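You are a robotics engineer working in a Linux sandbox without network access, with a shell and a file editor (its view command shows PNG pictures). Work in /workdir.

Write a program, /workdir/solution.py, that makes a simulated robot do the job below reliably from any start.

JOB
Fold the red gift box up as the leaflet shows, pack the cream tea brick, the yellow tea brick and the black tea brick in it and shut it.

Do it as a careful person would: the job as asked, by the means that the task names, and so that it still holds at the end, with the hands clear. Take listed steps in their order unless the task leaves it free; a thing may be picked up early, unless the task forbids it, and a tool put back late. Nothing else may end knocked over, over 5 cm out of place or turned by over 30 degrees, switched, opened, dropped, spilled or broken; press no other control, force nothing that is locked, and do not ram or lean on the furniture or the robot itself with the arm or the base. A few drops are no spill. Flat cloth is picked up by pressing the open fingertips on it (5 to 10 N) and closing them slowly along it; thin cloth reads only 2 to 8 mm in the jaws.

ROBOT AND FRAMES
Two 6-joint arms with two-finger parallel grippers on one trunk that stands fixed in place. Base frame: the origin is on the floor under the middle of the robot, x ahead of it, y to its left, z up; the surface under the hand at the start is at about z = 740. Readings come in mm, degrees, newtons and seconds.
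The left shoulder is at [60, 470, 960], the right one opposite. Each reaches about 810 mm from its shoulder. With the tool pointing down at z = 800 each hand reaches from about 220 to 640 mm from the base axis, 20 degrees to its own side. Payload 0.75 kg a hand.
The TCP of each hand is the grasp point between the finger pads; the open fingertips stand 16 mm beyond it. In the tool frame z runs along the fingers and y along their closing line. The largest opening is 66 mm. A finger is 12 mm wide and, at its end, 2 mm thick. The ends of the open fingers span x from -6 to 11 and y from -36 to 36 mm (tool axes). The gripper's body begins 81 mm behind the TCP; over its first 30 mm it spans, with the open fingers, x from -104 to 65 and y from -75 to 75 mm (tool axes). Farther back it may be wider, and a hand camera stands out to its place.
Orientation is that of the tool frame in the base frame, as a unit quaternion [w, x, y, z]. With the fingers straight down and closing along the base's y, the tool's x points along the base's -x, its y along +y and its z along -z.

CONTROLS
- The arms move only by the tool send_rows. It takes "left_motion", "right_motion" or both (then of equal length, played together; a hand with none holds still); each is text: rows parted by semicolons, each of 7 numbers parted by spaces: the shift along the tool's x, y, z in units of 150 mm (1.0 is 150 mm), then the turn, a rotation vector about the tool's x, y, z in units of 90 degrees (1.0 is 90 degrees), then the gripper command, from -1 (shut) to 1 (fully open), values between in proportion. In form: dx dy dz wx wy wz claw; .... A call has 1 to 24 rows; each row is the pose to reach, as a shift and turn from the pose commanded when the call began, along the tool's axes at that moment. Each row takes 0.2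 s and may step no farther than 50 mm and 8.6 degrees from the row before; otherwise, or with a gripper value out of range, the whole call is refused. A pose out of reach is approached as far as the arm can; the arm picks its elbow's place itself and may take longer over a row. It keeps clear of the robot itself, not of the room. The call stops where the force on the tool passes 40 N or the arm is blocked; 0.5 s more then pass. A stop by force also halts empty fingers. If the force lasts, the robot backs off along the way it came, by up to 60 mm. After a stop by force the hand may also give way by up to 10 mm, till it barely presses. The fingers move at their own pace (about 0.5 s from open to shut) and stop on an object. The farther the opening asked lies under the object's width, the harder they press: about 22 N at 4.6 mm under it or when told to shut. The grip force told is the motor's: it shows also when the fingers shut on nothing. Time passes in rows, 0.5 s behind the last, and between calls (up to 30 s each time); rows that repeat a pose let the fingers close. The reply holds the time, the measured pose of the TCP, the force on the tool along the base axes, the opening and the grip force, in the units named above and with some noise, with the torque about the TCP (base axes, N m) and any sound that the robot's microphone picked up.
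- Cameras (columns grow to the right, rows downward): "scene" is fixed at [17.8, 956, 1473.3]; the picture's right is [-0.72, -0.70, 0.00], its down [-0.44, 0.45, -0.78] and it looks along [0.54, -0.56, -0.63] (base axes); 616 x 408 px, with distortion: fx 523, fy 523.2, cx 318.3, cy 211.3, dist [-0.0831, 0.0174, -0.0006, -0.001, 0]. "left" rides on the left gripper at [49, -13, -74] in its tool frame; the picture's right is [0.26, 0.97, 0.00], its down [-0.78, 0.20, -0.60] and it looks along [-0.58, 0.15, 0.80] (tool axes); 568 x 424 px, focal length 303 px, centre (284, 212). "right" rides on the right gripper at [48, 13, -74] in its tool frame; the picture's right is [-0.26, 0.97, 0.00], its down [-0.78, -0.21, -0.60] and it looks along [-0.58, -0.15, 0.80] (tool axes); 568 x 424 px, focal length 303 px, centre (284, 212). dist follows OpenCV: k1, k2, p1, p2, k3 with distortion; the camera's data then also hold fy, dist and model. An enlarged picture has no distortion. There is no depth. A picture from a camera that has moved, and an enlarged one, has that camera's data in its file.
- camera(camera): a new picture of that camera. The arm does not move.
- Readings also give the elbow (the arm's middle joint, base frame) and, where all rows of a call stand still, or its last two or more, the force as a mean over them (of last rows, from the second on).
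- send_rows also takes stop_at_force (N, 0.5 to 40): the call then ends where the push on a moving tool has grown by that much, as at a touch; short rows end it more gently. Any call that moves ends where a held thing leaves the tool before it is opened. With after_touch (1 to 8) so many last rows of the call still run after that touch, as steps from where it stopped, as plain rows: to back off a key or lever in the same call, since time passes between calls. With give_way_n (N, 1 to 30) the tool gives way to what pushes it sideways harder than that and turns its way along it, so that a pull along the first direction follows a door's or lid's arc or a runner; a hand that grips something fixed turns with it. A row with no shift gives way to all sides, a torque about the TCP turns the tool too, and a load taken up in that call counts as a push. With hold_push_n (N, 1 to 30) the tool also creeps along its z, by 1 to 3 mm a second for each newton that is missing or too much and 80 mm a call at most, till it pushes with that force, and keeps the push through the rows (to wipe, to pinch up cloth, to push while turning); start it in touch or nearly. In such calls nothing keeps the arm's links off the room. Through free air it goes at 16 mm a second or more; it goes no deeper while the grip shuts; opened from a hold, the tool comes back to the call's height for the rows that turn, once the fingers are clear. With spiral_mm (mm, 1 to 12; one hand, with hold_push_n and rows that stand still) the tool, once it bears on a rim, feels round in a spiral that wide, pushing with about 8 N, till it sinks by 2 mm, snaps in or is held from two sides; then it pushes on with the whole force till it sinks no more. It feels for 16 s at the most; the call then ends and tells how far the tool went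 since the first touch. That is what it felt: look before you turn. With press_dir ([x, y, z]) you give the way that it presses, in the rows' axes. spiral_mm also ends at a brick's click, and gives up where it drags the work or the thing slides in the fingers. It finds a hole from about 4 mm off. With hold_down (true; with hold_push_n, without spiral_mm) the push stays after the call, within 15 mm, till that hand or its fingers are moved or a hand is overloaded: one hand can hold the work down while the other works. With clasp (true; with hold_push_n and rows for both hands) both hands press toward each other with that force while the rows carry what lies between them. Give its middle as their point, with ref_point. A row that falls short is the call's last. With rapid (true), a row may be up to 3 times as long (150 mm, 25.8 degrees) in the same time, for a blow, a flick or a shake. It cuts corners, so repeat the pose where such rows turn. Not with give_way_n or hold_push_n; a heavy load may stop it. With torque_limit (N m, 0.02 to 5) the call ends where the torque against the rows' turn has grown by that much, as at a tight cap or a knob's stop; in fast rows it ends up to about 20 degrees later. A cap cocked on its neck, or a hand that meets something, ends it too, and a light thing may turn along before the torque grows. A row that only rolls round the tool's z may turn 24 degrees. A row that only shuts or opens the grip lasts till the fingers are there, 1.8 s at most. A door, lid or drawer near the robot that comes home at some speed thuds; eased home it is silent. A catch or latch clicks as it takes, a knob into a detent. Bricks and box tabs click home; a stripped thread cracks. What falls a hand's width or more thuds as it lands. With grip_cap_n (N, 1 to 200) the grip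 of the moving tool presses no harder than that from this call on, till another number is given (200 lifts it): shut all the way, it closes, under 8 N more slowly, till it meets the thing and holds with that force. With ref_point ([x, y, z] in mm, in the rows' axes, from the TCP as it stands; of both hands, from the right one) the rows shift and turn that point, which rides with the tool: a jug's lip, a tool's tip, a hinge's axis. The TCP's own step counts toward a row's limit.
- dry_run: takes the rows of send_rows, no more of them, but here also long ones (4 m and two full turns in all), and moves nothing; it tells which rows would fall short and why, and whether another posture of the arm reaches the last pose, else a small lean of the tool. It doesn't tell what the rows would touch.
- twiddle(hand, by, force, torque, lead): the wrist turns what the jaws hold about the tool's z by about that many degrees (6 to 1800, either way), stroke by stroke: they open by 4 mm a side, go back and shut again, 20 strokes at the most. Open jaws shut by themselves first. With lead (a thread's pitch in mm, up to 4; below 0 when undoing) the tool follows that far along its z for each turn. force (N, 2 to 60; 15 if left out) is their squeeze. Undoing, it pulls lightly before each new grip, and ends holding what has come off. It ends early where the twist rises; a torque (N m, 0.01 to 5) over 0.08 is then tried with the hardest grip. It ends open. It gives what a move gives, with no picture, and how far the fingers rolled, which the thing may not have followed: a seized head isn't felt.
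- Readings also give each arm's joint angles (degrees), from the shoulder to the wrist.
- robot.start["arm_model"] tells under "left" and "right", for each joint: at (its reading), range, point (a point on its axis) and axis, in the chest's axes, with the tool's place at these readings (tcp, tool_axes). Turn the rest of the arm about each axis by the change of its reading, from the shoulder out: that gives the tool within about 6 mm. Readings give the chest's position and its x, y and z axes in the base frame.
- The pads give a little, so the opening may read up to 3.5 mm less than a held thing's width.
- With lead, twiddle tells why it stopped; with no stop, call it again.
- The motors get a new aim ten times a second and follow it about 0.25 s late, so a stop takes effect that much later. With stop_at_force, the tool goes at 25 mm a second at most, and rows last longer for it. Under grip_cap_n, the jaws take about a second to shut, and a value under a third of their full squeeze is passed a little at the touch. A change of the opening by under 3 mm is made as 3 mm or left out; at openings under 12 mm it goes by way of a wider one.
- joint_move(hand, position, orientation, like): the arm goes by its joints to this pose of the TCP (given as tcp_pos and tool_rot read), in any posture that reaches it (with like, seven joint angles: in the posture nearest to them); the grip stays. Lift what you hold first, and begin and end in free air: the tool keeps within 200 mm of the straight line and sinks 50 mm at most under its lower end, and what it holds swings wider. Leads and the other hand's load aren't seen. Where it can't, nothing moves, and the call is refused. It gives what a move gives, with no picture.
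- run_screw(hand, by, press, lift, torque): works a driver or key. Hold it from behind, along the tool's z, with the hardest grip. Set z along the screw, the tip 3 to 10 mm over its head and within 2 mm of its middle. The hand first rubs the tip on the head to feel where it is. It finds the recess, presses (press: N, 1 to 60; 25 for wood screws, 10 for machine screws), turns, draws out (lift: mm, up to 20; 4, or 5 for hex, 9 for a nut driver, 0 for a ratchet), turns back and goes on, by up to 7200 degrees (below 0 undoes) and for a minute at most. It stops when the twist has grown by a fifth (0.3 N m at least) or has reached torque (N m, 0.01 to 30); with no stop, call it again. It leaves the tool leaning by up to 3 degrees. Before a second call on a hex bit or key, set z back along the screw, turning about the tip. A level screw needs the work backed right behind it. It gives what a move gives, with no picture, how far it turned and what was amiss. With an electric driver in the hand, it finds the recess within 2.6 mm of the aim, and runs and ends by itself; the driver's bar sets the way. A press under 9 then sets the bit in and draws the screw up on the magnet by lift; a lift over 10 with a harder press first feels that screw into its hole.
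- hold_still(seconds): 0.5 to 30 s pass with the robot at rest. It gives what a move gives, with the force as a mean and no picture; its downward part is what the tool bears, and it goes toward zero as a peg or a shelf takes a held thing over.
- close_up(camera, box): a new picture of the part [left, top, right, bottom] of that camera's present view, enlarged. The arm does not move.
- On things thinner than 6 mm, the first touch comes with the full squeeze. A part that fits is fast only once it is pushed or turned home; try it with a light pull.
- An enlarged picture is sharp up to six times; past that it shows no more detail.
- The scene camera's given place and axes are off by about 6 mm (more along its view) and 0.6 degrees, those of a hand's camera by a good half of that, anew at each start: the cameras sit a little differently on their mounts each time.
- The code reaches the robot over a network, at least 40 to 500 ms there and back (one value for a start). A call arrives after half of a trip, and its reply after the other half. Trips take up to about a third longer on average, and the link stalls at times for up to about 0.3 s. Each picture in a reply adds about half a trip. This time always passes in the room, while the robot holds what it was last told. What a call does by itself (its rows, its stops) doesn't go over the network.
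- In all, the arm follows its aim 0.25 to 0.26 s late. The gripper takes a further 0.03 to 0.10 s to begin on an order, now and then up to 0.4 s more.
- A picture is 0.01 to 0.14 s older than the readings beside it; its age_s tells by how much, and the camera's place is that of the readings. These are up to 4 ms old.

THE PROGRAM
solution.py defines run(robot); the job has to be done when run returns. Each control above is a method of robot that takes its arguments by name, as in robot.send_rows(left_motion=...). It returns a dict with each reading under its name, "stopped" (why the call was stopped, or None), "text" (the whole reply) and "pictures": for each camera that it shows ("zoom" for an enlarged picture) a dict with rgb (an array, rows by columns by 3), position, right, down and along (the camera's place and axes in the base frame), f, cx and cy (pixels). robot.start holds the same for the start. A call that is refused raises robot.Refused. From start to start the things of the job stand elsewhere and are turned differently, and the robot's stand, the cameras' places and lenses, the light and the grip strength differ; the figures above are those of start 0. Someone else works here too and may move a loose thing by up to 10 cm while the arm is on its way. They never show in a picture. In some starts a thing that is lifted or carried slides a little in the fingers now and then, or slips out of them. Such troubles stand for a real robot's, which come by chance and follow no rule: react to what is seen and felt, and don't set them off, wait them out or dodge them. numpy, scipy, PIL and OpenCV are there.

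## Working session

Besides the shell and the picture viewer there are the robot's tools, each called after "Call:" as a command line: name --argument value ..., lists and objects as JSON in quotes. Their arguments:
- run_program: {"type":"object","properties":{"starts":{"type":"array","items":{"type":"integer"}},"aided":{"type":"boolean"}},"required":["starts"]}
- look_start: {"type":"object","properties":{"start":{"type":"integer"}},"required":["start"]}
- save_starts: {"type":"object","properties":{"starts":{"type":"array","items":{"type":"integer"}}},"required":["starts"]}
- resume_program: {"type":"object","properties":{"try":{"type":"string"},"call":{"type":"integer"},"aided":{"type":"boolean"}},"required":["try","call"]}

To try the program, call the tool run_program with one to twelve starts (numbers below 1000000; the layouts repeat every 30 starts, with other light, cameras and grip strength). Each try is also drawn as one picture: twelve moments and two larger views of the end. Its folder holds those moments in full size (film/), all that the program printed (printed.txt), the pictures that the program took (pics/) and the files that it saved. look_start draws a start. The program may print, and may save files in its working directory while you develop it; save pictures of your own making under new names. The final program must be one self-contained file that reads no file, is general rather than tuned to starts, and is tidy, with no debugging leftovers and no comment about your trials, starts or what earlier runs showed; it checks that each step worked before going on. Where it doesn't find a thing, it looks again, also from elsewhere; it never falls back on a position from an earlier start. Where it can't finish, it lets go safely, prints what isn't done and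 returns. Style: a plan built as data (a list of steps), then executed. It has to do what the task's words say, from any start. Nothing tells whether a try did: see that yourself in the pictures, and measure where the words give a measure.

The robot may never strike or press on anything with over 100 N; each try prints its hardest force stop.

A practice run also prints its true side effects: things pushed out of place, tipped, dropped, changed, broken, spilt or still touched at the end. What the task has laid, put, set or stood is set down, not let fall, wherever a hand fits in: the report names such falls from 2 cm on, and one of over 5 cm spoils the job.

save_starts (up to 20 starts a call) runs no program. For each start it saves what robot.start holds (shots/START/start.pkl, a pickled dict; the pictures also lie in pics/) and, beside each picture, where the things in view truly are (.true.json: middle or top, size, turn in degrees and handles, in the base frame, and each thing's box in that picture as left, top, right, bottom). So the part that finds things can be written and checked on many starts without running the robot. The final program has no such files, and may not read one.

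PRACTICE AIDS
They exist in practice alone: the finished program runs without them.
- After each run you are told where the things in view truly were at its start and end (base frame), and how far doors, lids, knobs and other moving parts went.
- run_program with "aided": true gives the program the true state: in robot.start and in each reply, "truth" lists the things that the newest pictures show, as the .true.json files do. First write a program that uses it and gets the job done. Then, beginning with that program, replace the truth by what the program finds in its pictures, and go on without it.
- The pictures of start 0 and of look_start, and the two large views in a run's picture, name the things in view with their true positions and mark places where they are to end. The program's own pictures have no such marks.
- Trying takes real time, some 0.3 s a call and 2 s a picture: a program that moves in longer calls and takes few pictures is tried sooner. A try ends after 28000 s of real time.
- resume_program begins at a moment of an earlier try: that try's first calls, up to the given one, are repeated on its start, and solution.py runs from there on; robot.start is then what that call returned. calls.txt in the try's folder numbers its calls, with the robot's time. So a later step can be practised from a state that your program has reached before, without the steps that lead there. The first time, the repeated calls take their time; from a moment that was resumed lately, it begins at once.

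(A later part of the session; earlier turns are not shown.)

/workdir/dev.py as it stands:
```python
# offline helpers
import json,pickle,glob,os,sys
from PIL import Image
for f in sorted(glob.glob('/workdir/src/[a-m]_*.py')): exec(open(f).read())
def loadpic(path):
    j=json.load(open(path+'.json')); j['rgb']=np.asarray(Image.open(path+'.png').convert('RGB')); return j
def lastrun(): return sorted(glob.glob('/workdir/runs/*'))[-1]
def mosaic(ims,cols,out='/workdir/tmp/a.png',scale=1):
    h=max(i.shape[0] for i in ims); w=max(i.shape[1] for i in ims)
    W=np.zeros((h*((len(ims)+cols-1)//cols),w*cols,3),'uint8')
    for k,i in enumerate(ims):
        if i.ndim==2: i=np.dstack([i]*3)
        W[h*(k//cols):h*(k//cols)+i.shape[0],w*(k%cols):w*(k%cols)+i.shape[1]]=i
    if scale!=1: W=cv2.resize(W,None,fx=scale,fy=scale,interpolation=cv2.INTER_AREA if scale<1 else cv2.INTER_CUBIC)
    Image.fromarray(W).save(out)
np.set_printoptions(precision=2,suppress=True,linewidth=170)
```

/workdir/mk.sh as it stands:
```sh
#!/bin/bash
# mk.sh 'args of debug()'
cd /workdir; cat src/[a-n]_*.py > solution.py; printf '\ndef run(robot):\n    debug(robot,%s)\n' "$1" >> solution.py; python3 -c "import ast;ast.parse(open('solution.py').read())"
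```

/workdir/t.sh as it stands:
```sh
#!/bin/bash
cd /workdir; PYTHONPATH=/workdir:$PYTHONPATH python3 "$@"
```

Call:
run_program --starts '[64,41,72,43,84,88,59,78]'

```text
start 64: the program ran to its end; ended at 2222 s after 1061 calls; force stops 0; side effects: none; picture: runs/115_start64/film.png
truly, at the start (base frame, mm): red gift box middle [361.0, 93.0, 741.0], turned 20.0 degrees; tea brick middle [420.0, -109.0, 749.0], turned 86.0 degrees; red gift box inside top [360.0, 95.0, 743.0], turned 20.0 degrees; tea brick middle [320.0, -192.0, 749.0], turned 137.0 degrees; tea brick middle [551.0, -73.0, 749.0], turned 56.0 degrees; red gift box back wall middle [332.0, 172.0, 741.0], turned to -0.0 degrees (shut 90.0, open 0.0); red gift box left back ear middle [216.0, 130.0, 741.0], turned to 0.0 degrees (shut 90.0, open 0.0); red gift box left side middle [244.0, 51.0, 741.0], turned to 0.0 degrees (shut 90.0, open 0.0); red gift box lid middle [306.0, 247.0, 741.0], turned to -0.0 degrees (shut 90.0, open 0.0); red gift box front wall middle [389.0, 14.0, 741.0], turned to -0.0 degrees (shut 90.0, open 0.0); red gift box right back ear middle [449.0, 213.0, 741.0], turned to 0.0 degrees (shut 90.0, open 0.0); red gift box right side middle [478.0, 135.0, 741.0], turned to 0.0 degrees (shut 90.0, open 0.0); red gift box wall top middle [398.0, -11.0, 741.0], turned to -0.0 degrees (shut 90.0, open 0.0); red gift box inner wall middle [406.0, -35.0, 741.0], turned to -0.0 degrees (shut 90.0, open 0.0); red gift box left lid wing middle [198.0, 211.0, 741.0], turned to 0.0 degrees (shut 90.0, open 0.0); red gift box left front ear middle [273.0, -30.0, 741.0], turned to -0.0 degrees (shut 90.0, open 0.0)
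truly, at the end (base frame, mm): red gift box middle [405.0, -77.0, 741.0], turned 1.0 degrees; red gift box wall top middle [406.0, -136.0, 787.0], turned to 89.0 degrees (shut 90.0, open 0.0); red gift box left lid wing middle [308.0, -74.0, 770.0], turned to 90.3 degrees (shut 90.0, open 0.0); red gift box left side middle [304.0, -78.0, 764.0], turned to 90.6 degrees (shut 90.0, open 0.0); red gift box lid flap middle [406.0, -128.0, 768.0], turned to 86.5 degrees (shut 90.0, open 0.0); red gift box front wall middle [406.0, -139.0, 764.0], turned to 89.3 degrees (shut 90.0, open 0.0); red gift box inner wall middle [406.0, -132.0, 765.0], turned to 90.1 degrees (shut 90.0, open 0.0); red gift box lid middle [405.0, -70.0, 786.0], turned to 93.0 degrees (shut 90.0, open 0.0); red gift box back wall middle [404.0, -15.0, 764.0], turned to 87.2 degrees (shut 90.0, open 0.0); red gift box right side middle [506.0, -76.0, 764.0], turned to 91.4 degrees (shut 90.0, open 0.0); leaflet middle [751.0, 459.0, 873.0], turned -76.0 degrees
truly, parts that move: red gift box back wall turns from 90 (shut) to 0 (open) degrees: -0 at the start, -1.5 to 90.8 on the way, 87.2 at the end; red gift box left back ear turns from 90 (shut) to 0 (open) degrees: 0 at the start, -51 to 172 on the way, 89.4 at the end; red gift box left side turns from 90 (shut) to 0 (open) degrees: 0 at the start, -0.6 to 153 on the way, 90.6 at the end; red gift box lid turns from 90 (shut) to 0 (open) degrees: -0 at the start, -0 to 93 on the way, 93 at the end; red gift box front wall turns from 90 (shut) to 0 (open) degrees: -0 at the start, -0 to 90.9 on the way, 89.3 at the end; red gift box right back ear turns from 90 (shut) to 0 (open) degrees: 0 at the start, -36.7 to 172 on the way, 89.4 at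 the end; red gift box right side turns from 90 (shut) to 0 (open) degrees: 0 at the start, -0.6 to 149.4 on the way, 91.4 at the end; red gift box wall top turns from 90 (shut) to 0 (open) degrees: -0 at the start, -0 to 99.1 on the way, 89 at the end
The box is folded, packed and shut.

start 41: the program ran to its end; ended at 1808 s after 1080 calls; force stops 1, the hardest at 40 N; side effects: none; picture: runs/115_start41/film.png
truly, at the start (base frame, mm): red gift box middle [417.0, 331.0, 741.0], turned 42.0 degrees; tea brick middle [552.0, -137.0, 749.0], turned -27.0 degrees; red gift box inside top [416.0, 332.0, 743.0], turned 42.0 degrees; tea brick middle [336.0, -166.0, 749.0], turned -5.0 degrees; tea brick middle [421.0, 11.0, 749.0], turned -129.0 degrees; red gift box back wall middle [361.0, 394.0, 741.0], turned to -0.0 degrees (shut 90.0, open 0.0); red gift box lid middle [308.0, 452.0, 741.0], turned to -0.0 degrees (shut 90.0, open 0.0); red gift box right back ear middle [453.0, 476.0, 741.0], turned to 0.0 degrees (shut 90.0, open 0.0); red gift box right side middle [509.0, 414.0, 741.0], turned to 0.0 degrees (shut 90.0, open 0.0); red gift box left back ear middle [269.0, 310.0, 741.0], turned to 0.0 degrees (shut 90.0, open 0.0); red gift box front wall middle [474.0, 269.0, 741.0], turned to -0.0 degrees (shut 90.0, open 0.0); red gift box left side middle [325.0, 248.0, 741.0], turned to 0.0 degrees (shut 90.0, open 0.0); red gift box right lid wing middle [390.0, 530.0, 741.0], turned to 0.0 degrees (shut 90.0, open 0.0); red gift box wall top middle [491.0, 249.0, 741.0], turned to -0.0 degrees (shut 90.0, open 0.0); red gift box left lid wing middle [222.0, 378.0, 741.0], turned to 0.0 degrees (shut 90.0, open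 0.0); red gift box right front ear middle [568.0, 350.0, 741.0], turned to -0.0 degrees (shut 90.0, open 0.0)
truly, at the end (base frame, mm): red gift box middle [408.0, -76.0, 741.0], turned 4.0 degrees; red gift box wall top middle [411.0, -134.0, 787.0], turned to 87.5 degrees (shut 90.0, open 0.0); red gift box left lid wing middle [311.0, -77.0, 770.0], turned to 92.2 degrees (shut 90.0, open 0.0); red gift box left side middle [306.0, -82.0, 764.0], turned to 89.7 degrees (shut 90.0, open 0.0); red gift box lid flap middle [411.0, -126.0, 768.0], turned to 86.6 degrees (shut 90.0, open 0.0); red gift box front wall middle [411.0, -138.0, 764.0], turned to 89.3 degrees (shut 90.0, open 0.0); red gift box inner wall middle [411.0, -130.0, 765.0], turned to 91.6 degrees (shut 90.0, open 0.0); red gift box lid middle [407.0, -69.0, 786.0], turned to 92.9 degrees (shut 90.0, open 0.0); red gift box back wall middle [404.0, -13.0, 764.0], turned to 87.2 degrees (shut 90.0, open 0.0); red gift box right side middle [509.0, -69.0, 764.0], turned to 90.0 degrees (shut 90.0, open 0.0)
truly, parts that move: red gift box back wall turns from 90 (shut) to 0 (open) degrees: -0 at the start, -1.6 to 90.7 on the way, 87.2 at the end; red gift box lid turns from 90 (shut) to 0 (open) degrees: -0 at the start, -0.1 to 92.9 on the way, 92.9 at the end; red gift box right back ear turns from 90 (shut) to 0 (open) degrees: 0 at the start, -47.7 to 172 on the way, 89.4 at the end; red gift box right side turns from 90 (shut) to 0 (open) degrees: 0 at the start, -1.9 to 152.4 on the way, 90 at the end; red gift box left back ear turns from 90 (shut) to 0 (open) degrees: 0 at the start, -37 to 172 on the way, 89.4 at the end; red gift box front wall turns from 90 (shut) to 0 (open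) degrees: -0 at the start, -0 to 91.2 on the way, 89.3 at the end; red gift box left side turns from 90 (shut) to 0 (open) degrees: 0 at the start, -0.7 to 149.5 on the way, 89.7 at the end; red gift box right lid wing turns from 90 (shut) to 0 (open) degrees: 0 at the start, 0 to 172 on the way, 88.7 at the end
lay the third brick aside: stopped in row 12 (left hand): the force on the tool passed its limit at 40 N (the readings are from after the stop); the commanded pose is now the measured one
The box is folded, packed and shut.

start 72: the program ran to its end; ended at 1797 s after 1150 calls; force stops 0; side effects: none; picture: runs/115_start72/film.png
truly, at the start (base frame, mm): red gift box middle [406.0, 112.0, 741.0], turned 31.0 degrees; tea brick middle [551.0, -61.0, 749.0], turned 58.0 degrees; red gift box inside top [405.0, 113.0, 743.0], turned 31.0 degrees; tea brick middle [279.0, -153.0, 749.0], turned 10.0 degrees; tea brick middle [368.0, -188.0, 749.0], turned 105.0 degrees; red gift box left front ear middle [343.0, -26.0, 741.0], turned to -0.0 degrees (shut 90.0, open 0.0); red gift box left side middle [299.0, 49.0, 741.0], turned to 0.0 degrees (shut 90.0, open 0.0); red gift box left back ear middle [257.0, 121.0, 741.0], turned to 0.0 degrees (shut 90.0, open 0.0); red gift box back wall middle [363.0, 185.0, 741.0], turned to -0.0 degrees (shut 90.0, open 0.0); red gift box inner wall middle [475.0, -5.0, 741.0], turned to -0.0 degrees (shut 90.0, open 0.0); red gift box front wall middle [449.0, 39.0, 741.0], turned to -0.0 degrees (shut 90.0, open 0.0); red gift box wall top middle [462.0, 17.0, 741.0], turned to -0.0 degrees (shut 90.0, open 0.0); red gift box left lid wing middle [224.0, 197.0, 741.0], turned to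 0.0 degrees (shut 90.0, open 0.0); red gift box lid middle [323.0, 253.0, 741.0], turned to -0.0 degrees (shut 90.0, open 0.0); red gift box right side middle [513.0, 175.0, 741.0], turned to 0.0 degrees (shut 90.0, open 0.0); red gift box right back ear middle [470.0, 247.0, 741.0], turned to 0.0 degrees (shut 90.0, open 0.0)
truly, at the end (base frame, mm): red gift box middle [405.0, -75.0, 741.0], turned 5.0 degrees; red gift box wall top middle [410.0, -133.0, 787.0], turned to 86.8 degrees (shut 90.0, open 0.0); red gift box left lid wing middle [308.0, -79.0, 770.0], turned to 91.6 degrees (shut 90.0, open 0.0); red gift box left side middle [304.0, -83.0, 764.0], turned to 90.4 degrees (shut 90.0, open 0.0); red gift box lid flap middle [409.0, -125.0, 768.0], turned to 86.6 degrees (shut 90.0, open 0.0); red gift box front wall middle [410.0, -136.0, 764.0], turned to 89.3 degrees (shut 90.0, open 0.0); red gift box inner wall middle [409.0, -129.0, 765.0], turned to 92.2 degrees (shut 90.0, open 0.0); red gift box lid middle [404.0, -68.0, 786.0], turned to 92.9 degrees (shut 90.0, open 0.0); red gift box back wall middle [399.0, -12.0, 764.0], turned to 87.2 degrees (shut 90.0, open 0.0); red gift box right side middle [505.0, -66.0, 764.0], turned to 91.3 degrees (shut 90.0, open 0.0); leaflet middle [700.0, 476.0, 873.0], turned -91.0 degrees
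truly, parts that move: red gift box left front ear turns from 90 (shut) to 0 (open) degrees: -0 at the start, -65.7 to 136.1 on the way, 89.6 at the end; red gift box left side turns from 90 (shut) to 0 (open) degrees: 0 at the start, -1.9 to 157.5 on the way, 90.4 at the end; red gift box left back ear turns from 90 (shut) to 0 (open) degrees: 0 at the start, -65.6 to 172 on the way, 89.4 at the end; red gift box back wall turns from 90 (shut) to 0 (open) degrees: -0 at the start, -1.6 to 90.6 on the way, 87.2 at the end; red gift box inner wall turns from 90 (shut) to 0 (open) degrees: -0 at the start, -0 to 111.4 on the way, 92.2 at the end; red gift box front wall turns from 90 (shut) to 0 (open) degrees: -0 at the start, -0 to 90.9 on the way, 89.3 at the end; red gift box wall top turns from 90 (shut) to 0 (open) degrees: -0 at the start, -0 to 98.9 on the way, 86.8 at the end; red gift box left lid wing turns from 90 (shut) to 0 (open) degrees: 0 at the start, 0 to 172 on the way, 91.6 at the end
calibrate the arms at the work place: the left hand does not hold what it should (opening 14 mm)
fold the left wing up: the check shows it not done
The box is folded, packed and shut.

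start 43: the program ran to its end; ended at 1751 s after 1070 calls; force stops 0; side effects: none; picture: runs/115_start43/film.png
truly, at the start (base frame, mm): red gift box middle [295.0, 215.0, 741.0], turned 11.0 degrees; tea brick middle [382.0, -250.0, 749.0], turned -97.0 degrees; red gift box inside top [295.0, 216.0, 743.0], turned 11.0 degrees; tea brick middle [338.0, -158.0, 749.0], turned -96.0 degrees; tea brick middle [402.0, 14.0, 749.0], turned 14.0 degrees; red gift box right side middle [417.0, 238.0, 741.0], turned to 0.0 degrees (shut 90.0, open 0.0); red gift box right front ear middle [433.0, 152.0, 741.0], turned to -0.0 degrees (shut 90.0, open 0.0); red gift box front wall middle [311.0, 132.0, 741.0], turned to -0.0 degrees (shut 90.0, open 0.0); red gift box wall top middle [316.0, 106.0, 741.0], turned to -0.0 degrees (shut 90.0, open 0.0); red gift box right back ear middle [401.0, 320.0, 741.0], turned to 0.0 degrees (shut 90.0, open 0.0); red gift box back wall middle [280.0, 297.0, 741.0], turned to -0.0 degrees (shut 90.0, open 0.0); red gift box inner wall middle [321.0, 81.0, 741.0], turned to -0.0 degrees (shut 90.0, open 0.0); red gift box right lid wing middle [376.0, 399.0, 741.0], turned to 0.0 degrees (shut 90.0, open 0.0); red gift box left side middle [173.0, 191.0, 741.0], turned to 0.0 degrees (shut 90.0, open 0.0); red gift box lid middle [265.0, 375.0, 741.0], turned to -0.0 degrees (shut 90.0, open 0.0); red gift box left front ear middle [190.0, 106.0, 741.0], turned to -0.0 degrees (shut 90.0, open 0.0)
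truly, at the end (base frame, mm): red gift box middle [406.0, -74.0, 741.0], turned 3.0 degrees; red gift box wall top middle [410.0, -132.0, 787.0], turned to 88.5 degrees (shut 90.0, open 0.0); red gift box left lid wing middle [309.0, -75.0, 770.0], turned to 89.0 degrees (shut 90.0, open 0.0); red gift box left side middle [305.0, -79.0, 764.0], turned to 91.5 degrees (shut 90.0, open 0.0); red gift box lid flap middle [409.0, -124.0, 768.0], turned to 86.5 degrees (shut 90.0, open 0.0); red gift box front wall middle [410.0, -135.0, 764.0], turned to 89.3 degrees (shut 90.0, open 0.0); red gift box inner wall middle [409.0, -128.0, 765.0], turned to 90.6 degrees (shut 90.0, open 0.0); red gift box lid middle [406.0, -66.0, 786.0], turned to 93.0 degrees (shut 90.0, open 0.0); red gift box back wall middle [403.0, -11.0, 764.0], turned to 87.2 degrees (shut 90.0, open 0.0); red gift box right side middle [507.0, -68.0, 764.0], turned to 91.6 degrees (shut 90.0, open 0.0); leaflet middle [674.0, 517.0, 873.0], turned -84.0 degrees
truly, parts that move: red gift box right side turns from 90 (shut) to 0 (open) degrees: 0 at the start, -2 to 151.3 on the way, 91.6 at the end; red gift box right front ear turns from 90 (shut) to 0 (open) degrees: -0 at the start, -44.5 to 137.2 on the way, 89.6 at the end; red gift box front wall turns from 90 (shut) to 0 (open) degrees: -0 at the start, -0.1 to 90.6 on the way, 89.3 at the end; red gift box wall top turns from 90 (shut) to 0 (open) degrees: -0 at the start, -0 to 98.8 on the way, 88.5 at the end; red gift box right back ear turns from 90 (shut) to 0 (open) degrees: 0 at the start, -44.4 to 172 on the way, 89.5 at the end; red gift box back wall turns from 90 (shut) to 0 (open) degrees: -0 at the start, -2.5 to 90.7 on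 the way, 87.2 at the end; red gift box inner wall turns from 90 (shut) to 0 (open) degrees: -0 at the start, -0 to 109.9 on the way, 90.6 at the end; red gift box right lid wing turns from 90 (shut) to 0 (open) degrees: 0 at the start, 0 to 172 on the way, 92.8 at the end
The box is folded, packed and shut.

start 84: the program ran to its end; ended at 1882 s after 1213 calls; force stops 1, the hardest at 43 N; side effects: none; picture: runs/115_start84/film.png
truly, at the start (base frame, mm): red gift box middle [286.0, 60.0, 741.0], turned 11.0 degrees; tea brick middle [237.0, -207.0, 749.0], turned 102.0 degrees; red gift box inside top [285.0, 62.0, 743.0], turned 11.0 degrees; tea brick middle [277.0, -349.0, 749.0], turned -170.0 degrees; tea brick middle [522.0, -161.0, 749.0], turned 47.0 degrees; red gift box front wall middle [302.0, -22.0, 741.0], turned to -0.0 degrees (shut 90.0, open 0.0); red gift box wall top middle [307.0, -48.0, 741.0], turned to -0.0 degrees (shut 90.0, open 0.0); red gift box inner wall middle [312.0, -73.0, 741.0], turned to -0.0 degrees (shut 90.0, open 0.0); red gift box back wall middle [269.0, 143.0, 741.0], turned to -0.0 degrees (shut 90.0, open 0.0); red gift box left side middle [164.0, 36.0, 741.0], turned to 0.0 degrees (shut 90.0, open 0.0); red gift box right side middle [407.0, 85.0, 741.0], turned to 0.0 degrees (shut 90.0, open 0.0); red gift box left front ear middle [181.0, -49.0, 741.0], turned to -0.0 degrees (shut 90.0, open 0.0); red gift box right front ear middle [424.0, -1.0, 741.0], turned to -0.0 degrees (shut 90.0, open 0.0); red gift box right back ear middle [391.0, 167.0, 741.0], turned to 0.0 degrees (shut 90.0, open 0.0); red gift box lid middle [254.0, 221.0, 741.0], turned to -0.0 degrees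 (shut 90.0, open 0.0); red gift box right lid wing middle [365.0, 245.0, 741.0], turned to 0.0 degrees (shut 90.0, open 0.0)
truly, at the end (base frame, mm): red gift box middle [408.0, -73.0, 741.0], turned 3.0 degrees; red gift box inside top [408.0, -72.0, 743.0], turned 3.0 degrees; red gift box wall top middle [412.0, -132.0, 787.0], turned to 86.3 degrees (shut 90.0, open 0.0); red gift box left lid wing middle [311.0, -75.0, 770.0], turned to 87.6 degrees (shut 90.0, open 0.0); red gift box left side middle [307.0, -80.0, 764.0], turned to 89.2 degrees (shut 90.0, open 0.0); red gift box lid flap middle [411.0, -124.0, 768.0], turned to 86.5 degrees (shut 90.0, open 0.0); red gift box front wall middle [412.0, -135.0, 764.0], turned to 89.3 degrees (shut 90.0, open 0.0); red gift box inner wall middle [412.0, -128.0, 765.0], turned to 92.8 degrees (shut 90.0, open 0.0); red gift box lid middle [408.0, -66.0, 786.0], turned to 92.9 degrees (shut 90.0, open 0.0); leaflet middle [636.0, 344.0, 873.0], turned -79.0 degrees; red gift box back wall middle [405.0, -11.0, 764.0], turned to 87.2 degrees (shut 90.0, open 0.0); red gift box right side middle [510.0, -67.0, 764.0], turned to 89.8 degrees (shut 90.0, open 0.0)
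truly, parts that move: red gift box front wall turns from 90 (shut) to 0 (open) degrees: -0 at the start, -0.1 to 93.3 on the way, 89.3 at the end; red gift box wall top turns from 90 (shut) to 0 (open) degrees: -0 at the start, -0 to 97.7 on the way, 86.3 at the end; red gift box inner wall turns from 90 (shut) to 0 (open) degrees: -0 at the start, -0 to 109.6 on the way, 92.8 at the end; red gift box back wall turns from 90 (shut) to 0 (open) degrees: -0 at the start, -1.2 to 90.9 on the way, 87.2 at the end; red gift box left side turns from 90 (shut) to 0 (open) degrees: 0 at the start, -1.7 to 149 on the way, 89.2 at the end; red gift box right side turns from 90 (shut) to 0 (open) degrees: 0 at the start, -0.8 to 145 on the way, 89.8 at the end; red gift box left front ear turns from 90 (shut) to 0 (open) degrees: -0 at the start, -35.2 to 117.7 on the way, 89.6 at the end; red gift box right front ear turns from 90 (shut) to 0 (open) degrees: -0 at the start, -23.8 to 130.8 on the way, 89.6 at the end
calibrate the arms at the work place: the right hand does not hold what it should (opening 17 mm)
lock the front wall: stopped in row 2 (right hand): the force on the tool passed its limit at 43 N (the readings are from after the stop); the commanded pose is now the measured one
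The box is folded, packed and shut.

start 88: the program ran to its end; ended at 2665 s after 1612 calls; force stops 5, the hardest at 45 N; side effects: none; picture: runs/115_start88/film.png
truly, at the start (base frame, mm): red gift box middle [270.0, 237.0, 741.0], turned 33.0 degrees; tea brick middle [400.0, -55.0, 749.0], turned -90.0 degrees; red gift box inside top [269.0, 238.0, 743.0], turned 33.0 degrees; tea brick middle [227.0, -18.0, 749.0], turned -88.0 degrees; tea brick middle [318.0, -238.0, 749.0], turned 137.0 degrees; red gift box right side middle [375.0, 304.0, 741.0], turned to 0.0 degrees (shut 90.0, open 0.0); red gift box right front ear middle [422.0, 231.0, 741.0], turned to -0.0 degrees (shut 90.0, open 0.0); leaflet middle [606.0, 491.0, 873.0], turned -88.0 degrees; red gift box right back ear middle [329.0, 374.0, 741.0], turned to 0.0 degrees (shut 90.0, open 0.0); red gift box right lid wing middle [276.0, 438.0, 741.0], turned to 0.0 degrees (shut 90.0, open 0.0); red gift box front wall middle [316.0, 166.0, 741.0], turned to -0.0 degrees (shut 90.0, open 0.0); red gift box back wall middle [225.0, 308.0, 741.0], turned to -0.0 degrees (shut 90.0, open 0.0); red gift box wall top middle [330.0, 144.0, 741.0], turned to -0.0 degrees (shut 90.0, open 0.0); red gift box inner wall middle [344.0, 123.0, 741.0], turned to -0.0 degrees (shut 90.0, open 0.0); red gift box left front ear middle [213.0, 97.0, 741.0], turned to -0.0 degrees (shut 90.0, open 0.0); red gift box lid middle [182.0, 374.0, 741.0], turned to -0.0 degrees (shut 90.0, open 0.0)
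truly, at the end (base frame, mm): red gift box middle [399.0, -70.0, 741.0], turned 0.0 degrees; red gift box inside top [399.0, -69.0, 743.0], turned 0.0 degrees; red gift box wall top middle [399.0, -129.0, 787.0], turned to 88.5 degrees (shut 90.0, open 0.0); red gift box left lid wing middle [301.0, -66.0, 769.0], turned to 87.6 degrees (shut 90.0, open 0.0); red gift box left side middle [297.0, -71.0, 764.0], turned to 89.6 degrees (shut 90.0, open 0.0); red gift box front wall middle [399.0, -132.0, 764.0], turned to 89.3 degrees (shut 90.0, open 0.0); red gift box inner wall middle [399.0, -125.0, 765.0], turned to 90.6 degrees (shut 90.0, open 0.0); red gift box lid flap middle [399.0, -121.0, 766.0], turned to 85.5 degrees (shut 90.0, open 0.0); red gift box lid middle [399.0, -63.0, 785.0], turned to 94.0 degrees (shut 90.0, open 0.0); leaflet middle [607.0, 491.0, 873.0], turned -88.0 degrees; red gift box back wall middle [398.0, -8.0, 764.0], turned to 87.2 degrees (shut 90.0, open 0.0); red gift box right side middle [500.0, -70.0, 764.0], turned to 90.1 degrees (shut 90.0, open 0.0)
truly, parts that move: red gift box right side turns from 90 (shut) to 0 (open) degrees: 0 at the start, -2.6 to 141.7 on the way, 90.1 at the end; red gift box right front ear turns from 90 (shut) to 0 (open) degrees: -0 at the start, -14.9 to 135.2 on the way, 89.6 at the end; red gift box right back ear turns from 90 (shut) to 0 (open) degrees: 0 at the start, -14.9 to 172 on the way, 89.4 at the end; red gift box right lid wing turns from 90 (shut) to 0 (open) degrees: 0 at the start, 0 to 172 on the way, 88.6 at the end; red gift box front wall turns from 90 (shut) to 0 (open) degrees: -0 at the start, -0 to 92.4 on the way, 89.3 at the end; red gift box back wall turns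 from 90 (shut) to 0 (open) degrees: -0 at the start, -1.2 to 91 on the way, 87.2 at the end; red gift box wall top turns from 90 (shut) to 0 (open) degrees: -0 at the start, -0 to 98.3 on the way, 88.5 at the end; red gift box inner wall turns from 90 (shut) to 0 (open) degrees: -0 at the start, -0 to 109.4 on the way, 90.6 at the end
lock the front wall: stopped in row 2 (right hand): the force on the tool passed its limit at 45 N (the readings are from after the stop); the commanded pose is now the measured one
lock the front wall: stopped in row 2 (right hand): the force on the tool passed its limit at 40 N (the readings are from after the stop); the commanded pose is now the measured one
lock the front wall: stopped in row 2 (right hand): the force on the tool passed its limit at 40 N (the readings are from after the stop); the commanded pose is now the measured one
lock the front wall: stopped in row 2 (right hand): the force on the tool passed its limit at 40 N (the readings are from after the stop); the commanded pose is now the measured one
lock the front wall: stopped in row 2 (right hand): the force on the tool passed its limit at 40 N (the readings are from after the stop); the commanded pose is now the measured one
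fold the left wing up: the check shows it not done
fold the left wing up: the check shows it not done
fold the left wing up: the check shows it not done
fold the left wing up: the check shows it not done
The box is folded, packed and shut.

start 59: the program ran to its end; ended at 1917 s after 1146 calls; force stops 0; side effects: none; picture: runs/115_start59/film.png
truly, at the start (base frame, mm): red gift box middle [400.0, 256.0, 741.0], turned 40.0 degrees; tea brick middle [332.0, 32.0, 749.0], turned -36.0 degrees; red gift box inside top [399.0, 258.0, 743.0], turned 40.0 degrees; tea brick middle [430.0, -29.0, 749.0], turned 152.0 degrees; tea brick middle [240.0, -72.0, 749.0], turned 54.0 degrees; red gift box right back ear middle [441.0, 400.0, 741.0], turned to 0.0 degrees (shut 90.0, open 0.0); red gift box right side middle [495.0, 336.0, 741.0], turned to 0.0 degrees (shut 90.0, open 0.0); red gift box right lid wing middle [380.0, 456.0, 741.0], turned to 0.0 degrees (shut 90.0, open 0.0); red gift box left front ear middle [361.0, 110.0, 741.0], turned to -0.0 degrees (shut 90.0, open 0.0); red gift box right front ear middle [551.0, 270.0, 741.0], turned to -0.0 degrees (shut 90.0, open 0.0); red gift box back wall middle [346.0, 321.0, 741.0], turned to -0.0 degrees (shut 90.0, open 0.0); red gift box lid middle [295.0, 381.0, 741.0], turned to -0.0 degrees (shut 90.0, open 0.0); red gift box front wall middle [454.0, 192.0, 741.0], turned to -0.0 degrees (shut 90.0, open 0.0); red gift box wall top middle [471.0, 172.0, 741.0], turned to -0.0 degrees (shut 90.0, open 0.0); red gift box left side middle [305.0, 176.0, 741.0], turned to 0.0 degrees (shut 90.0, open 0.0); leaflet middle [720.0, 528.0, 873.0], turned -90.0 degrees
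truly, at the end (base frame, mm): red gift box middle [406.0, -79.0, 741.0], turned 1.0 degrees; red gift box wall top middle [407.0, -137.0, 787.0], turned to 87.0 degrees (shut 90.0, open 0.0); red gift box left lid wing middle [309.0, -76.0, 770.0], turned to 88.6 degrees (shut 90.0, open 0.0); red gift box left side middle [304.0, -81.0, 764.0], turned to 89.2 degrees (shut 90.0, open 0.0); red gift box lid flap middle [407.0, -129.0, 768.0], turned to 86.6 degrees (shut 90.0, open 0.0); red gift box front wall middle [408.0, -141.0, 764.0], turned to 89.3 degrees (shut 90.0, open 0.0); red gift box inner wall middle [407.0, -133.0, 765.0], turned to 92.1 degrees (shut 90.0, open 0.0); red gift box lid middle [406.0, -72.0, 786.0], turned to 92.9 degrees (shut 90.0, open 0.0); red gift box back wall middle [405.0, -16.0, 764.0], turned to 87.2 degrees (shut 90.0, open 0.0); red gift box right side middle [508.0, -77.0, 764.0], turned to 90.2 degrees (shut 90.0, open 0.0); leaflet middle [720.0, 528.0, 873.0], turned -90.0 degrees
truly, parts that move: red gift box right back ear turns from 90 (shut) to 0 (open) degrees: 0 at the start, -39 to 172 on the way, 89.4 at the end; red gift box right side turns from 90 (shut) to 0 (open) degrees: 0 at the start, -2.2 to 150 on the way, 90.2 at the end; red gift box right lid wing turns from 90 (shut) to 0 (open) degrees: 0 at the start, 0 to 172 on the way, 91.9 at the end; red gift box left front ear turns from 90 (shut) to 0 (open) degrees: -0 at the start, -44.5 to 136.7 on the way, 89.6 at the end; red gift box right front ear turns from 90 (shut) to 0 (open) degrees: -0 at the start, -39.1 to 137.3 on the way, 89.6 at the end; red gift box back wall turns from 90 (shut) to 0 (open) degrees: -0 at the start, -1.7 to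 90.7 on the way, 87.2 at the end; red gift box lid turns from 90 (shut) to 0 (open) degrees: -0 at the start, -0 to 92.9 on the way, 92.9 at the end; red gift box front wall turns from 90 (shut) to 0 (open) degrees: -0 at the start, -0 to 90.6 on the way, 89.3 at the end
fold the left wing up: the check shows it not done
The box is folded, packed and shut.

start 78: the program ran to its end; ended at 2013 s after 1038 calls; force stops 0; side effects: none; picture: runs/115_start78/film.png
truly, at the start (base frame, mm): red gift box middle [377.0, 296.0, 741.0], turned 20.0 degrees; tea brick middle [469.0, -107.0, 749.0], turned 18.0 degrees; red gift box inside top [377.0, 298.0, 743.0], turned 20.0 degrees; tea brick middle [377.0, -173.0, 749.0], turned -177.0 degrees; tea brick middle [291.0, -1.0, 749.0], turned -151.0 degrees; red gift box left front ear middle [291.0, 172.0, 741.0], turned to -0.0 degrees (shut 90.0, open 0.0); red gift box back wall middle [348.0, 375.0, 741.0], turned to -0.0 degrees (shut 90.0, open 0.0); red gift box inner wall middle [424.0, 169.0, 741.0], turned to -0.0 degrees (shut 90.0, open 0.0); red gift box front wall middle [406.0, 217.0, 741.0], turned to -0.0 degrees (shut 90.0, open 0.0); red gift box right side middle [494.0, 339.0, 741.0], turned to 0.0 degrees (shut 90.0, open 0.0); red gift box wall top middle [415.0, 193.0, 741.0], turned to -0.0 degrees (shut 90.0, open 0.0); red gift box right back ear middle [465.0, 417.0, 741.0], turned to 0.0 degrees (shut 90.0, open 0.0); red gift box left side middle [261.0, 253.0, 741.0], turned to 0.0 degrees (shut 90.0, open 0.0); red gift box right front ear middle [524.0, 257.0, 741.0], turned to -0.0 degrees (shut 90.0, open 0.0); red gift box lid middle [321.0, 449.0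, 741.0], turned to -0.0 degrees (shut 90.0, open 0.0); red gift box left back ear middle [232.0, 332.0, 741.0], turned to 0.0 degrees (shut 90.0, open 0.0)
truly, at the end (base frame, mm): red gift box middle [399.0, -74.0, 741.0], turned 2.0 degrees; red gift box wall top middle [401.0, -133.0, 787.0], turned to 89.2 degrees (shut 90.0, open 0.0); red gift box left lid wing middle [303.0, -73.0, 770.0], turned to 93.7 degrees (shut 90.0, open 0.0); red gift box left side middle [298.0, -78.0, 764.0], turned to 89.5 degrees (shut 90.0, open 0.0); red gift box lid flap middle [401.0, -124.0, 768.0], turned to 86.5 degrees (shut 90.0, open 0.0); red gift box front wall middle [401.0, -136.0, 764.0], turned to 89.3 degrees (shut 90.0, open 0.0); red gift box inner wall middle [401.0, -129.0, 765.0], turned to 89.9 degrees (shut 90.0, open 0.0); red gift box lid middle [399.0, -67.0, 786.0], turned to 93.1 degrees (shut 90.0, open 0.0); red gift box back wall middle [397.0, -12.0, 764.0], turned to 87.2 degrees (shut 90.0, open 0.0); red gift box right side middle [501.0, -71.0, 764.0], turned to 90.7 degrees (shut 90.0, open 0.0)
truly, parts that move: red gift box left front ear turns from 90 (shut) to 0 (open) degrees: -0 at the start, -47.1 to 136.5 on the way, 89.6 at the end; red gift box back wall turns from 90 (shut) to 0 (open) degrees: -0 at the start, -1.2 to 90.7 on the way, 87.2 at the end; red gift box inner wall turns from 90 (shut) to 0 (open) degrees: -0 at the start, -0 to 111 on the way, 89.9 at the end; red gift box front wall turns from 90 (shut) to 0 (open) degrees: -0 at the start, -0 to 90.6 on the way, 89.3 at the end; red gift box right side turns from 90 (shut) to 0 (open) degrees: 0 at the start, -0.3 to 154.7 on the way, 90.7 at the end; red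 gift box wall top turns from 90 (shut) to 0 (open) degrees: -0 at the start, -0 to 99 on the way, 89.2 at the end; red gift box right back ear turns from 90 (shut) to 0 (open) degrees: 0 at the start, -56.9 to 172 on the way, 89.4 at the end; red gift box left side turns from 90 (shut) to 0 (open) degrees: 0 at the start, -2.1 to 152 on the way, 89.5 at the end
The box is folded, packed and shut.
```

```bash
cd /workdir && cat > tmp/inside.py <<'EOF'
from dev import *
# for each start of a run: the picture of the brick check (the right hand's 7th last... found by the gap pattern) and the shut box
ims=[]
for d in sorted(glob.glob('/workdir/runs/'+sys.argv[1]+'_start*')):
    fs=sorted(glob.glob(d+'/pics/*.png'),key=lambda f:int(os.path.basename(f).split('_')[0]))
    hands=[f for f in fs if 'scene' not in f]
    rs=[f for f in fs if 'right' in f]
    for f in (rs[-7],hands[-2]):
        im=np.asarray(Image.open(f).convert('RGB')).copy()[:330,100:500]; im=np.uint8(255*np.clip(im/np.percentile(im,99.5),0,1)**.8); cv2.putText(im,d.split('_start')[1]+' '+os.path.basename(f),(4,320),0,.8,(255,255,0),2); ims.append(im)
mosaic(ims,6,scale=.6)
EOF
./t.sh tmp/inside.py 115; for s in 41 72 84 88 59; do echo $s $(grep joint_move runs/115_start$s/calls.txt | awk '{print $1}' | tr '\n' ' '); done
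```

```text
41 2 4 79 80 701 702 705 706
72 2 4 715 716
84 2 4 168 169 769 770
88 2 4 650 651 725 726 798 799 871 872 944 945 1026 1027
59 2 4 719 720
```

View /workdir/tmp/a.png

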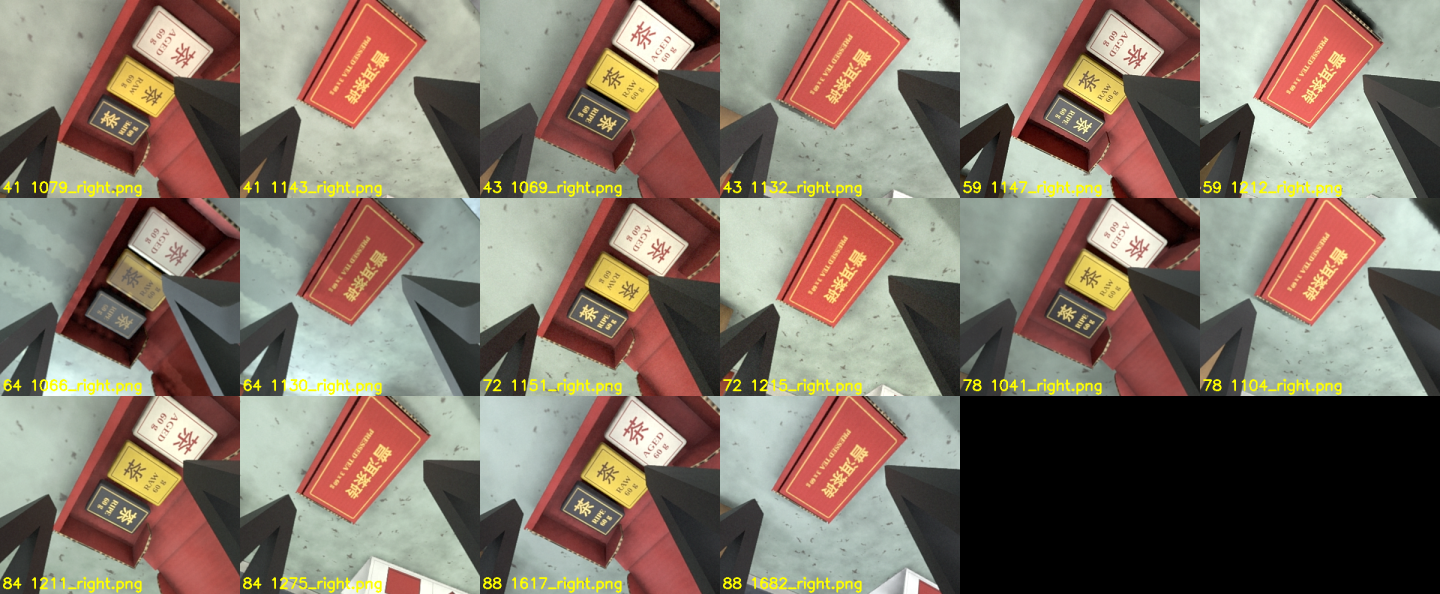

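```bash
cd /workdir && ./mk.sh 'stop=18,tries=2'
```

```text
(no output)
```

Call:
run_program --starts '[88,84,41]' --aided true

```text
start 88: the program ran to its end; ended at 1320 s after 791 calls; force stops 1, the hardest at 40 N; side effects: none; picture: runs/116_start88/film.png
truly, at the start (base frame, mm): red gift box middle [270.0, 237.0, 741.0], turned 33.0 degrees; tea brick middle [400.0, -55.0, 749.0], turned -90.0 degrees; red gift box inside top [269.0, 238.0, 743.0], turned 33.0 degrees; tea brick middle [227.0, -18.0, 749.0], turned -88.0 degrees; tea brick middle [318.0, -238.0, 749.0], turned 137.0 degrees; red gift box right side middle [375.0, 304.0, 741.0], turned to 0.0 degrees (shut 90.0, open 0.0); red gift box right front ear middle [422.0, 231.0, 741.0], turned to -0.0 degrees (shut 90.0, open 0.0); leaflet middle [606.0, 491.0, 873.0], turned -88.0 degrees; red gift box right back ear middle [329.0, 374.0, 741.0], turned to 0.0 degrees (shut 90.0, open 0.0); red gift box right lid wing middle [276.0, 438.0, 741.0], turned to 0.0 degrees (shut 90.0, open 0.0); red gift box front wall middle [316.0, 166.0, 741.0], turned to -0.0 degrees (shut 90.0, open 0.0); red gift box back wall middle [225.0, 308.0, 741.0], turned to -0.0 degrees (shut 90.0, open 0.0); red gift box wall top middle [330.0, 144.0, 741.0], turned to -0.0 degrees (shut 90.0, open 0.0); red gift box inner wall middle [344.0, 123.0, 741.0], turned to -0.0 degrees (shut 90.0, open 0.0); red gift box left front ear middle [213.0, 97.0, 741.0], turned to -0.0 degrees (shut 90.0, open 0.0); red gift box lid middle [182.0, 374.0, 741.0], turned to -0.0 degrees (shut 90.0, open 0.0)
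truly, at the end (base frame, mm): red gift box middle [405.0, 29.0, 742.0], turned -2.0 degrees; tea brick middle [489.0, -280.0, 749.0], turned 179.0 degrees; red gift box inside top [405.0, 31.0, 743.0], turned -2.0 degrees; tea brick middle [410.0, -281.0, 749.0], turned 180.0 degrees; tea brick middle [330.0, -274.0, 749.0], turned -180.0 degrees; red gift box wall top middle [403.0, -29.0, 787.0], turned to 85.2 degrees (shut 90.0, open 0.0); red gift box front wall middle [402.0, -33.0, 764.0], turned to 89.4 degrees (shut 90.0, open 0.0); red gift box inner wall middle [403.0, -25.0, 765.0], turned to 93.9 degrees (shut 90.0, open 0.0); red gift box lid flap middle [414.0, 267.0, 742.0], turned to -0.0 degrees (shut 90.0, open 0.0); red gift box left side middle [303.0, 33.0, 764.0], turned to 89.0 degrees (shut 90.0, open 0.0); leaflet middle [606.0, 491.0, 873.0], turned -88.0 degrees; red gift box left back ear middle [330.0, 85.0, 764.0], turned to 101.1 degrees (shut 90.0, open 0.0); red gift box left lid wing middle [298.0, 199.0, 742.0], turned to 0.6 degrees (shut 90.0, open 0.0); red gift box lid middle [411.0, 192.0, 742.0], turned to 0.1 degrees (shut 90.0, open 0.0); red gift box right side middle [507.0, 25.0, 764.0], turned to 89.0 degrees (shut 90.0, open 0.0); red gift box right back ear middle [483.0, 84.0, 764.0], turned to 92.2 degrees (shut 90.0, open 0.0)
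truly, parts that move: red gift box right side turns from 90 (shut) to 0 (open) degrees: 0 at the start, -1.9 to 143.9 on the way, 89 at the end; red gift box right front ear turns from 90 (shut) to 0 (open) degrees: -0 at the start, -20.1 to 134.9 on the way, 89.6 at the end; red gift box right back ear turns from 90 (shut) to 0 (open) degrees: 0 at the start, -20 to 172 on the way, 92.2 at the end; red gift box right lid wing turns from 90 (shut) to 0 (open) degrees: 0 at the start, 0 to 0.3 on the way, 0.2 at the end; red gift box front wall turns from 90 (shut) to 0 (open) degrees: -0 at the start, -0 to 90.6 on the way, 89.4 at the end; red gift box back wall turns from 90 (shut) to 0 (open) degrees: -0 at the start, -0.4 to 2.8 on the way, -0 at the end; red gift box wall top turns from 90 (shut) to 0 (open) degrees: -0 at the start, -0 to 97.7 on the way, 85.2 at the end; red gift box inner wall turns from 90 (shut) to 0 (open) degrees: -0 at the start, -0 to 110.3 on the way, 93.9 at the end
lock the front wall: stopped in row 2 (right hand): the force on the tool passed its limit at 40 N (the readings are from after the stop); the commanded pose is now the measured one

start 84: the program ran to its end; ended at 1277 s after 823 calls; force stops 1, the hardest at 46 N; side effects: none; picture: runs/116_start84/film.png
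truly, at the start (base frame, mm): red gift box middle [286.0, 60.0, 741.0], turned 11.0 degrees; tea brick middle [237.0, -207.0, 749.0], turned 102.0 degrees; red gift box inside top [285.0, 62.0, 743.0], turned 11.0 degrees; tea brick middle [277.0, -349.0, 749.0], turned -170.0 degrees; tea brick middle [522.0, -161.0, 749.0], turned 47.0 degrees; red gift box front wall middle [302.0, -22.0, 741.0], turned to -0.0 degrees (shut 90.0, open 0.0); red gift box wall top middle [307.0, -48.0, 741.0], turned to -0.0 degrees (shut 90.0, open 0.0); red gift box inner wall middle [312.0, -73.0, 741.0], turned to -0.0 degrees (shut 90.0, open 0.0); red gift box back wall middle [269.0, 143.0, 741.0], turned to -0.0 degrees (shut 90.0, open 0.0); red gift box left side middle [164.0, 36.0, 741.0], turned to 0.0 degrees (shut 90.0, open 0.0); red gift box right side middle [407.0, 85.0, 741.0], turned to 0.0 degrees (shut 90.0, open 0.0); red gift box left front ear middle [181.0, -49.0, 741.0], turned to -0.0 degrees (shut 90.0, open 0.0); red gift box right front ear middle [424.0, -1.0, 741.0], turned to -0.0 degrees (shut 90.0, open 0.0); red gift box right back ear middle [391.0, 167.0, 741.0], turned to 0.0 degrees (shut 90.0, open 0.0); red gift box lid middle [254.0, 221.0, 741.0], turned to -0.0 degrees (shut 90.0, open 0.0); red gift box right lid wing middle [365.0, 245.0, 741.0], turned to 0.0 degrees (shut 90.0, open 0.0)
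truly, at the end (base frame, mm): red gift box middle [412.0, 28.0, 741.0], turned 0.0 degrees; tea brick middle [342.0, -276.0, 749.0], turned 1.0 degrees; red gift box inside top [412.0, 30.0, 743.0], turned 0.0 degrees; tea brick middle [499.0, -276.0, 749.0], turned -179.0 degrees; tea brick middle [422.0, -275.0, 749.0], turned 1.0 degrees; red gift box wall top middle [413.0, -31.0, 787.0], turned to 86.7 degrees (shut 90.0, open 0.0); red gift box front wall middle [413.0, -34.0, 764.0], turned to 89.3 degrees (shut 90.0, open 0.0); red gift box inner wall middle [413.0, -27.0, 765.0], turned to 92.4 degrees (shut 90.0, open 0.0); red gift box lid flap middle [411.0, 266.0, 742.0], turned to 0.2 degrees (shut 90.0, open 0.0); red gift box left side middle [310.0, 28.0, 764.0], turned to 89.1 degrees (shut 90.0, open 0.0); leaflet middle [636.0, 344.0, 873.0], turned -79.0 degrees; red gift box left back ear middle [336.0, 85.0, 764.0], turned to 91.4 degrees (shut 90.0, open 0.0); red gift box left lid wing middle [298.0, 194.0, 742.0], turned to 0.2 degrees (shut 90.0, open 0.0); red gift box lid middle [412.0, 191.0, 742.0], turned to -0.0 degrees (shut 90.0, open 0.0); red gift box right side middle [514.0, 28.0, 764.0], turned to 89.1 degrees (shut 90.0, open 0.0); red gift box right back ear middle [489.0, 82.0, 764.0], turned to 100.5 degrees (shut 90.0, open 0.0)
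truly, parts that move: red gift box front wall turns from 90 (shut) to 0 (open) degrees: -0 at the start, -0 to 90.5 on the way, 89.3 at the end; red gift box wall top turns from 90 (shut) to 0 (open) degrees: -0 at the start, -0 to 98 on the way, 86.7 at the end; red gift box inner wall turns from 90 (shut) to 0 (open) degrees: -0 at the start, -0 to 110 on the way, 92.4 at the end; red gift box back wall turns from 90 (shut) to 0 (open) degrees: -0 at the start, -0.4 to 1.2 on the way, 0 at the end; red gift box left side turns from 90 (shut) to 0 (open) degrees: 0 at the start, -1.8 to 148.9 on the way, 89.1 at the end; red gift box right side turns from 90 (shut) to 0 (open) degrees: 0 at the start, -0.5 to 144.9 on the way, 89.1 at the end; red gift box left front ear turns from 90 (shut) to 0 (open) degrees: -0 at the start, -34.7 to 126 on the way, 89.6 at the end; red gift box right front ear turns from 90 (shut) to 0 (open) degrees: -0 at the start, -22.8 to 131.2 on the way, 89.6 at the end
lock the front wall: stopped in row 2 (right hand): the force on the tool passed its limit at 46 N (the readings are from after the stop); the commanded pose is now the measured one

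start 41: the program ran to its end; ended at 1209 s after 709 calls; force stops 0; side effects: none; picture: runs/116_start41/film.png
truly, at the start (base frame, mm): red gift box middle [417.0, 331.0, 741.0], turned 42.0 degrees; tea brick middle [552.0, -137.0, 749.0], turned -27.0 degrees; red gift box inside top [416.0, 332.0, 743.0], turned 42.0 degrees; tea brick middle [336.0, -166.0, 749.0], turned -5.0 degrees; tea brick middle [421.0, 11.0, 749.0], turned -129.0 degrees; red gift box back wall middle [361.0, 394.0, 741.0], turned to -0.0 degrees (shut 90.0, open 0.0); red gift box lid middle [308.0, 452.0, 741.0], turned to -0.0 degrees (shut 90.0, open 0.0); red gift box right back ear middle [453.0, 476.0, 741.0], turned to 0.0 degrees (shut 90.0, open 0.0); red gift box right side middle [509.0, 414.0, 741.0], turned to 0.0 degrees (shut 90.0, open 0.0); red gift box left back ear middle [269.0, 310.0, 741.0], turned to 0.0 degrees (shut 90.0, open 0.0); red gift box front wall middle [474.0, 269.0, 741.0], turned to -0.0 degrees (shut 90.0, open 0.0); red gift box left side middle [325.0, 248.0, 741.0], turned to 0.0 degrees (shut 90.0, open 0.0); red gift box right lid wing middle [390.0, 530.0, 741.0], turned to 0.0 degrees (shut 90.0, open 0.0); red gift box wall top middle [491.0, 249.0, 741.0], turned to -0.0 degrees (shut 90.0, open 0.0); red gift box left lid wing middle [222.0, 378.0, 741.0], turned to 0.0 degrees (shut 90.0, open 0.0); red gift box right front ear middle [568.0, 350.0, 741.0], turned to -0.0 degrees (shut 90.0, open 0.0)
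truly, at the end (base frame, mm): red gift box middle [407.0, 43.0, 742.0], turned 1.0 degrees; tea brick middle [500.0, -274.0, 749.0], turned 0.0 degrees; red gift box inside top [407.0, 45.0, 743.0], turned 1.0 degrees; tea brick middle [340.0, -273.0, 749.0], turned 1.0 degrees; tea brick middle [420.0, -272.0, 749.0], turned -179.0 degrees; red gift box wall top middle [408.0, -15.0, 787.0], turned to 88.7 degrees (shut 90.0, open 0.0); red gift box front wall middle [408.0, -18.0, 764.0], turned to 89.3 degrees (shut 90.0, open 0.0); red gift box inner wall middle [408.0, -11.0, 765.0], turned to 90.4 degrees (shut 90.0, open 0.0); red gift box lid flap middle [405.0, 281.0, 742.0], turned to -0.0 degrees (shut 90.0, open 0.0); red gift box left side middle [306.0, 42.0, 764.0], turned to 91.0 degrees (shut 90.0, open 0.0); red gift box left back ear middle [331.0, 98.0, 763.0], turned to 95.9 degrees (shut 90.0, open 0.0); red gift box left lid wing middle [292.0, 208.0, 742.0], turned to 0.2 degrees (shut 90.0, open 0.0); red gift box lid middle [406.0, 207.0, 742.0], turned to 0.0 degrees (shut 90.0, open 0.0); red gift box right side middle [508.0, 44.0, 764.0], turned to 90.5 degrees (shut 90.0, open 0.0); red gift box right lid wing middle [519.0, 211.0, 742.0], turned to 0.4 degrees (shut 90.0, open 0.0); red gift box right back ear middle [483.0, 101.0, 764.0], turned to 92.3 degrees (shut 90.0, open 0.0)
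truly, parts that move: red gift box back wall turns from 90 (shut) to 0 (open) degrees: -0 at the start, -0.5 to 0.6 on the way, -0 at the end; red gift box lid turns from 90 (shut) to 0 (open) degrees: -0 at the start, -0 to 0.3 on the way, 0 at the end; red gift box right back ear turns from 90 (shut) to 0 (open) degrees: 0 at the start, -45.5 to 172 on the way, 92.3 at the end; red gift box right side turns from 90 (shut) to 0 (open) degrees: 0 at the start, -1.7 to 151.9 on the way, 90.5 at the end; red gift box left back ear turns from 90 (shut) to 0 (open) degrees: 0 at the start, -49.9 to 172 on the way, 95.9 at the end; red gift box front wall turns from 90 (shut) to 0 (open) degrees: -0 at the start, -0 to 90.5 on the way, 89.3 at the end; red gift box left side turns from 90 (shut) to 0 (open) degrees: 0 at the start, -0.8 to 152.8 on the way, 91 at the end; red gift box right lid wing turns from 90 (shut) to 0 (open) degrees: 0 at the start, 0 to 0.4 on the way, 0.4 at the end
```

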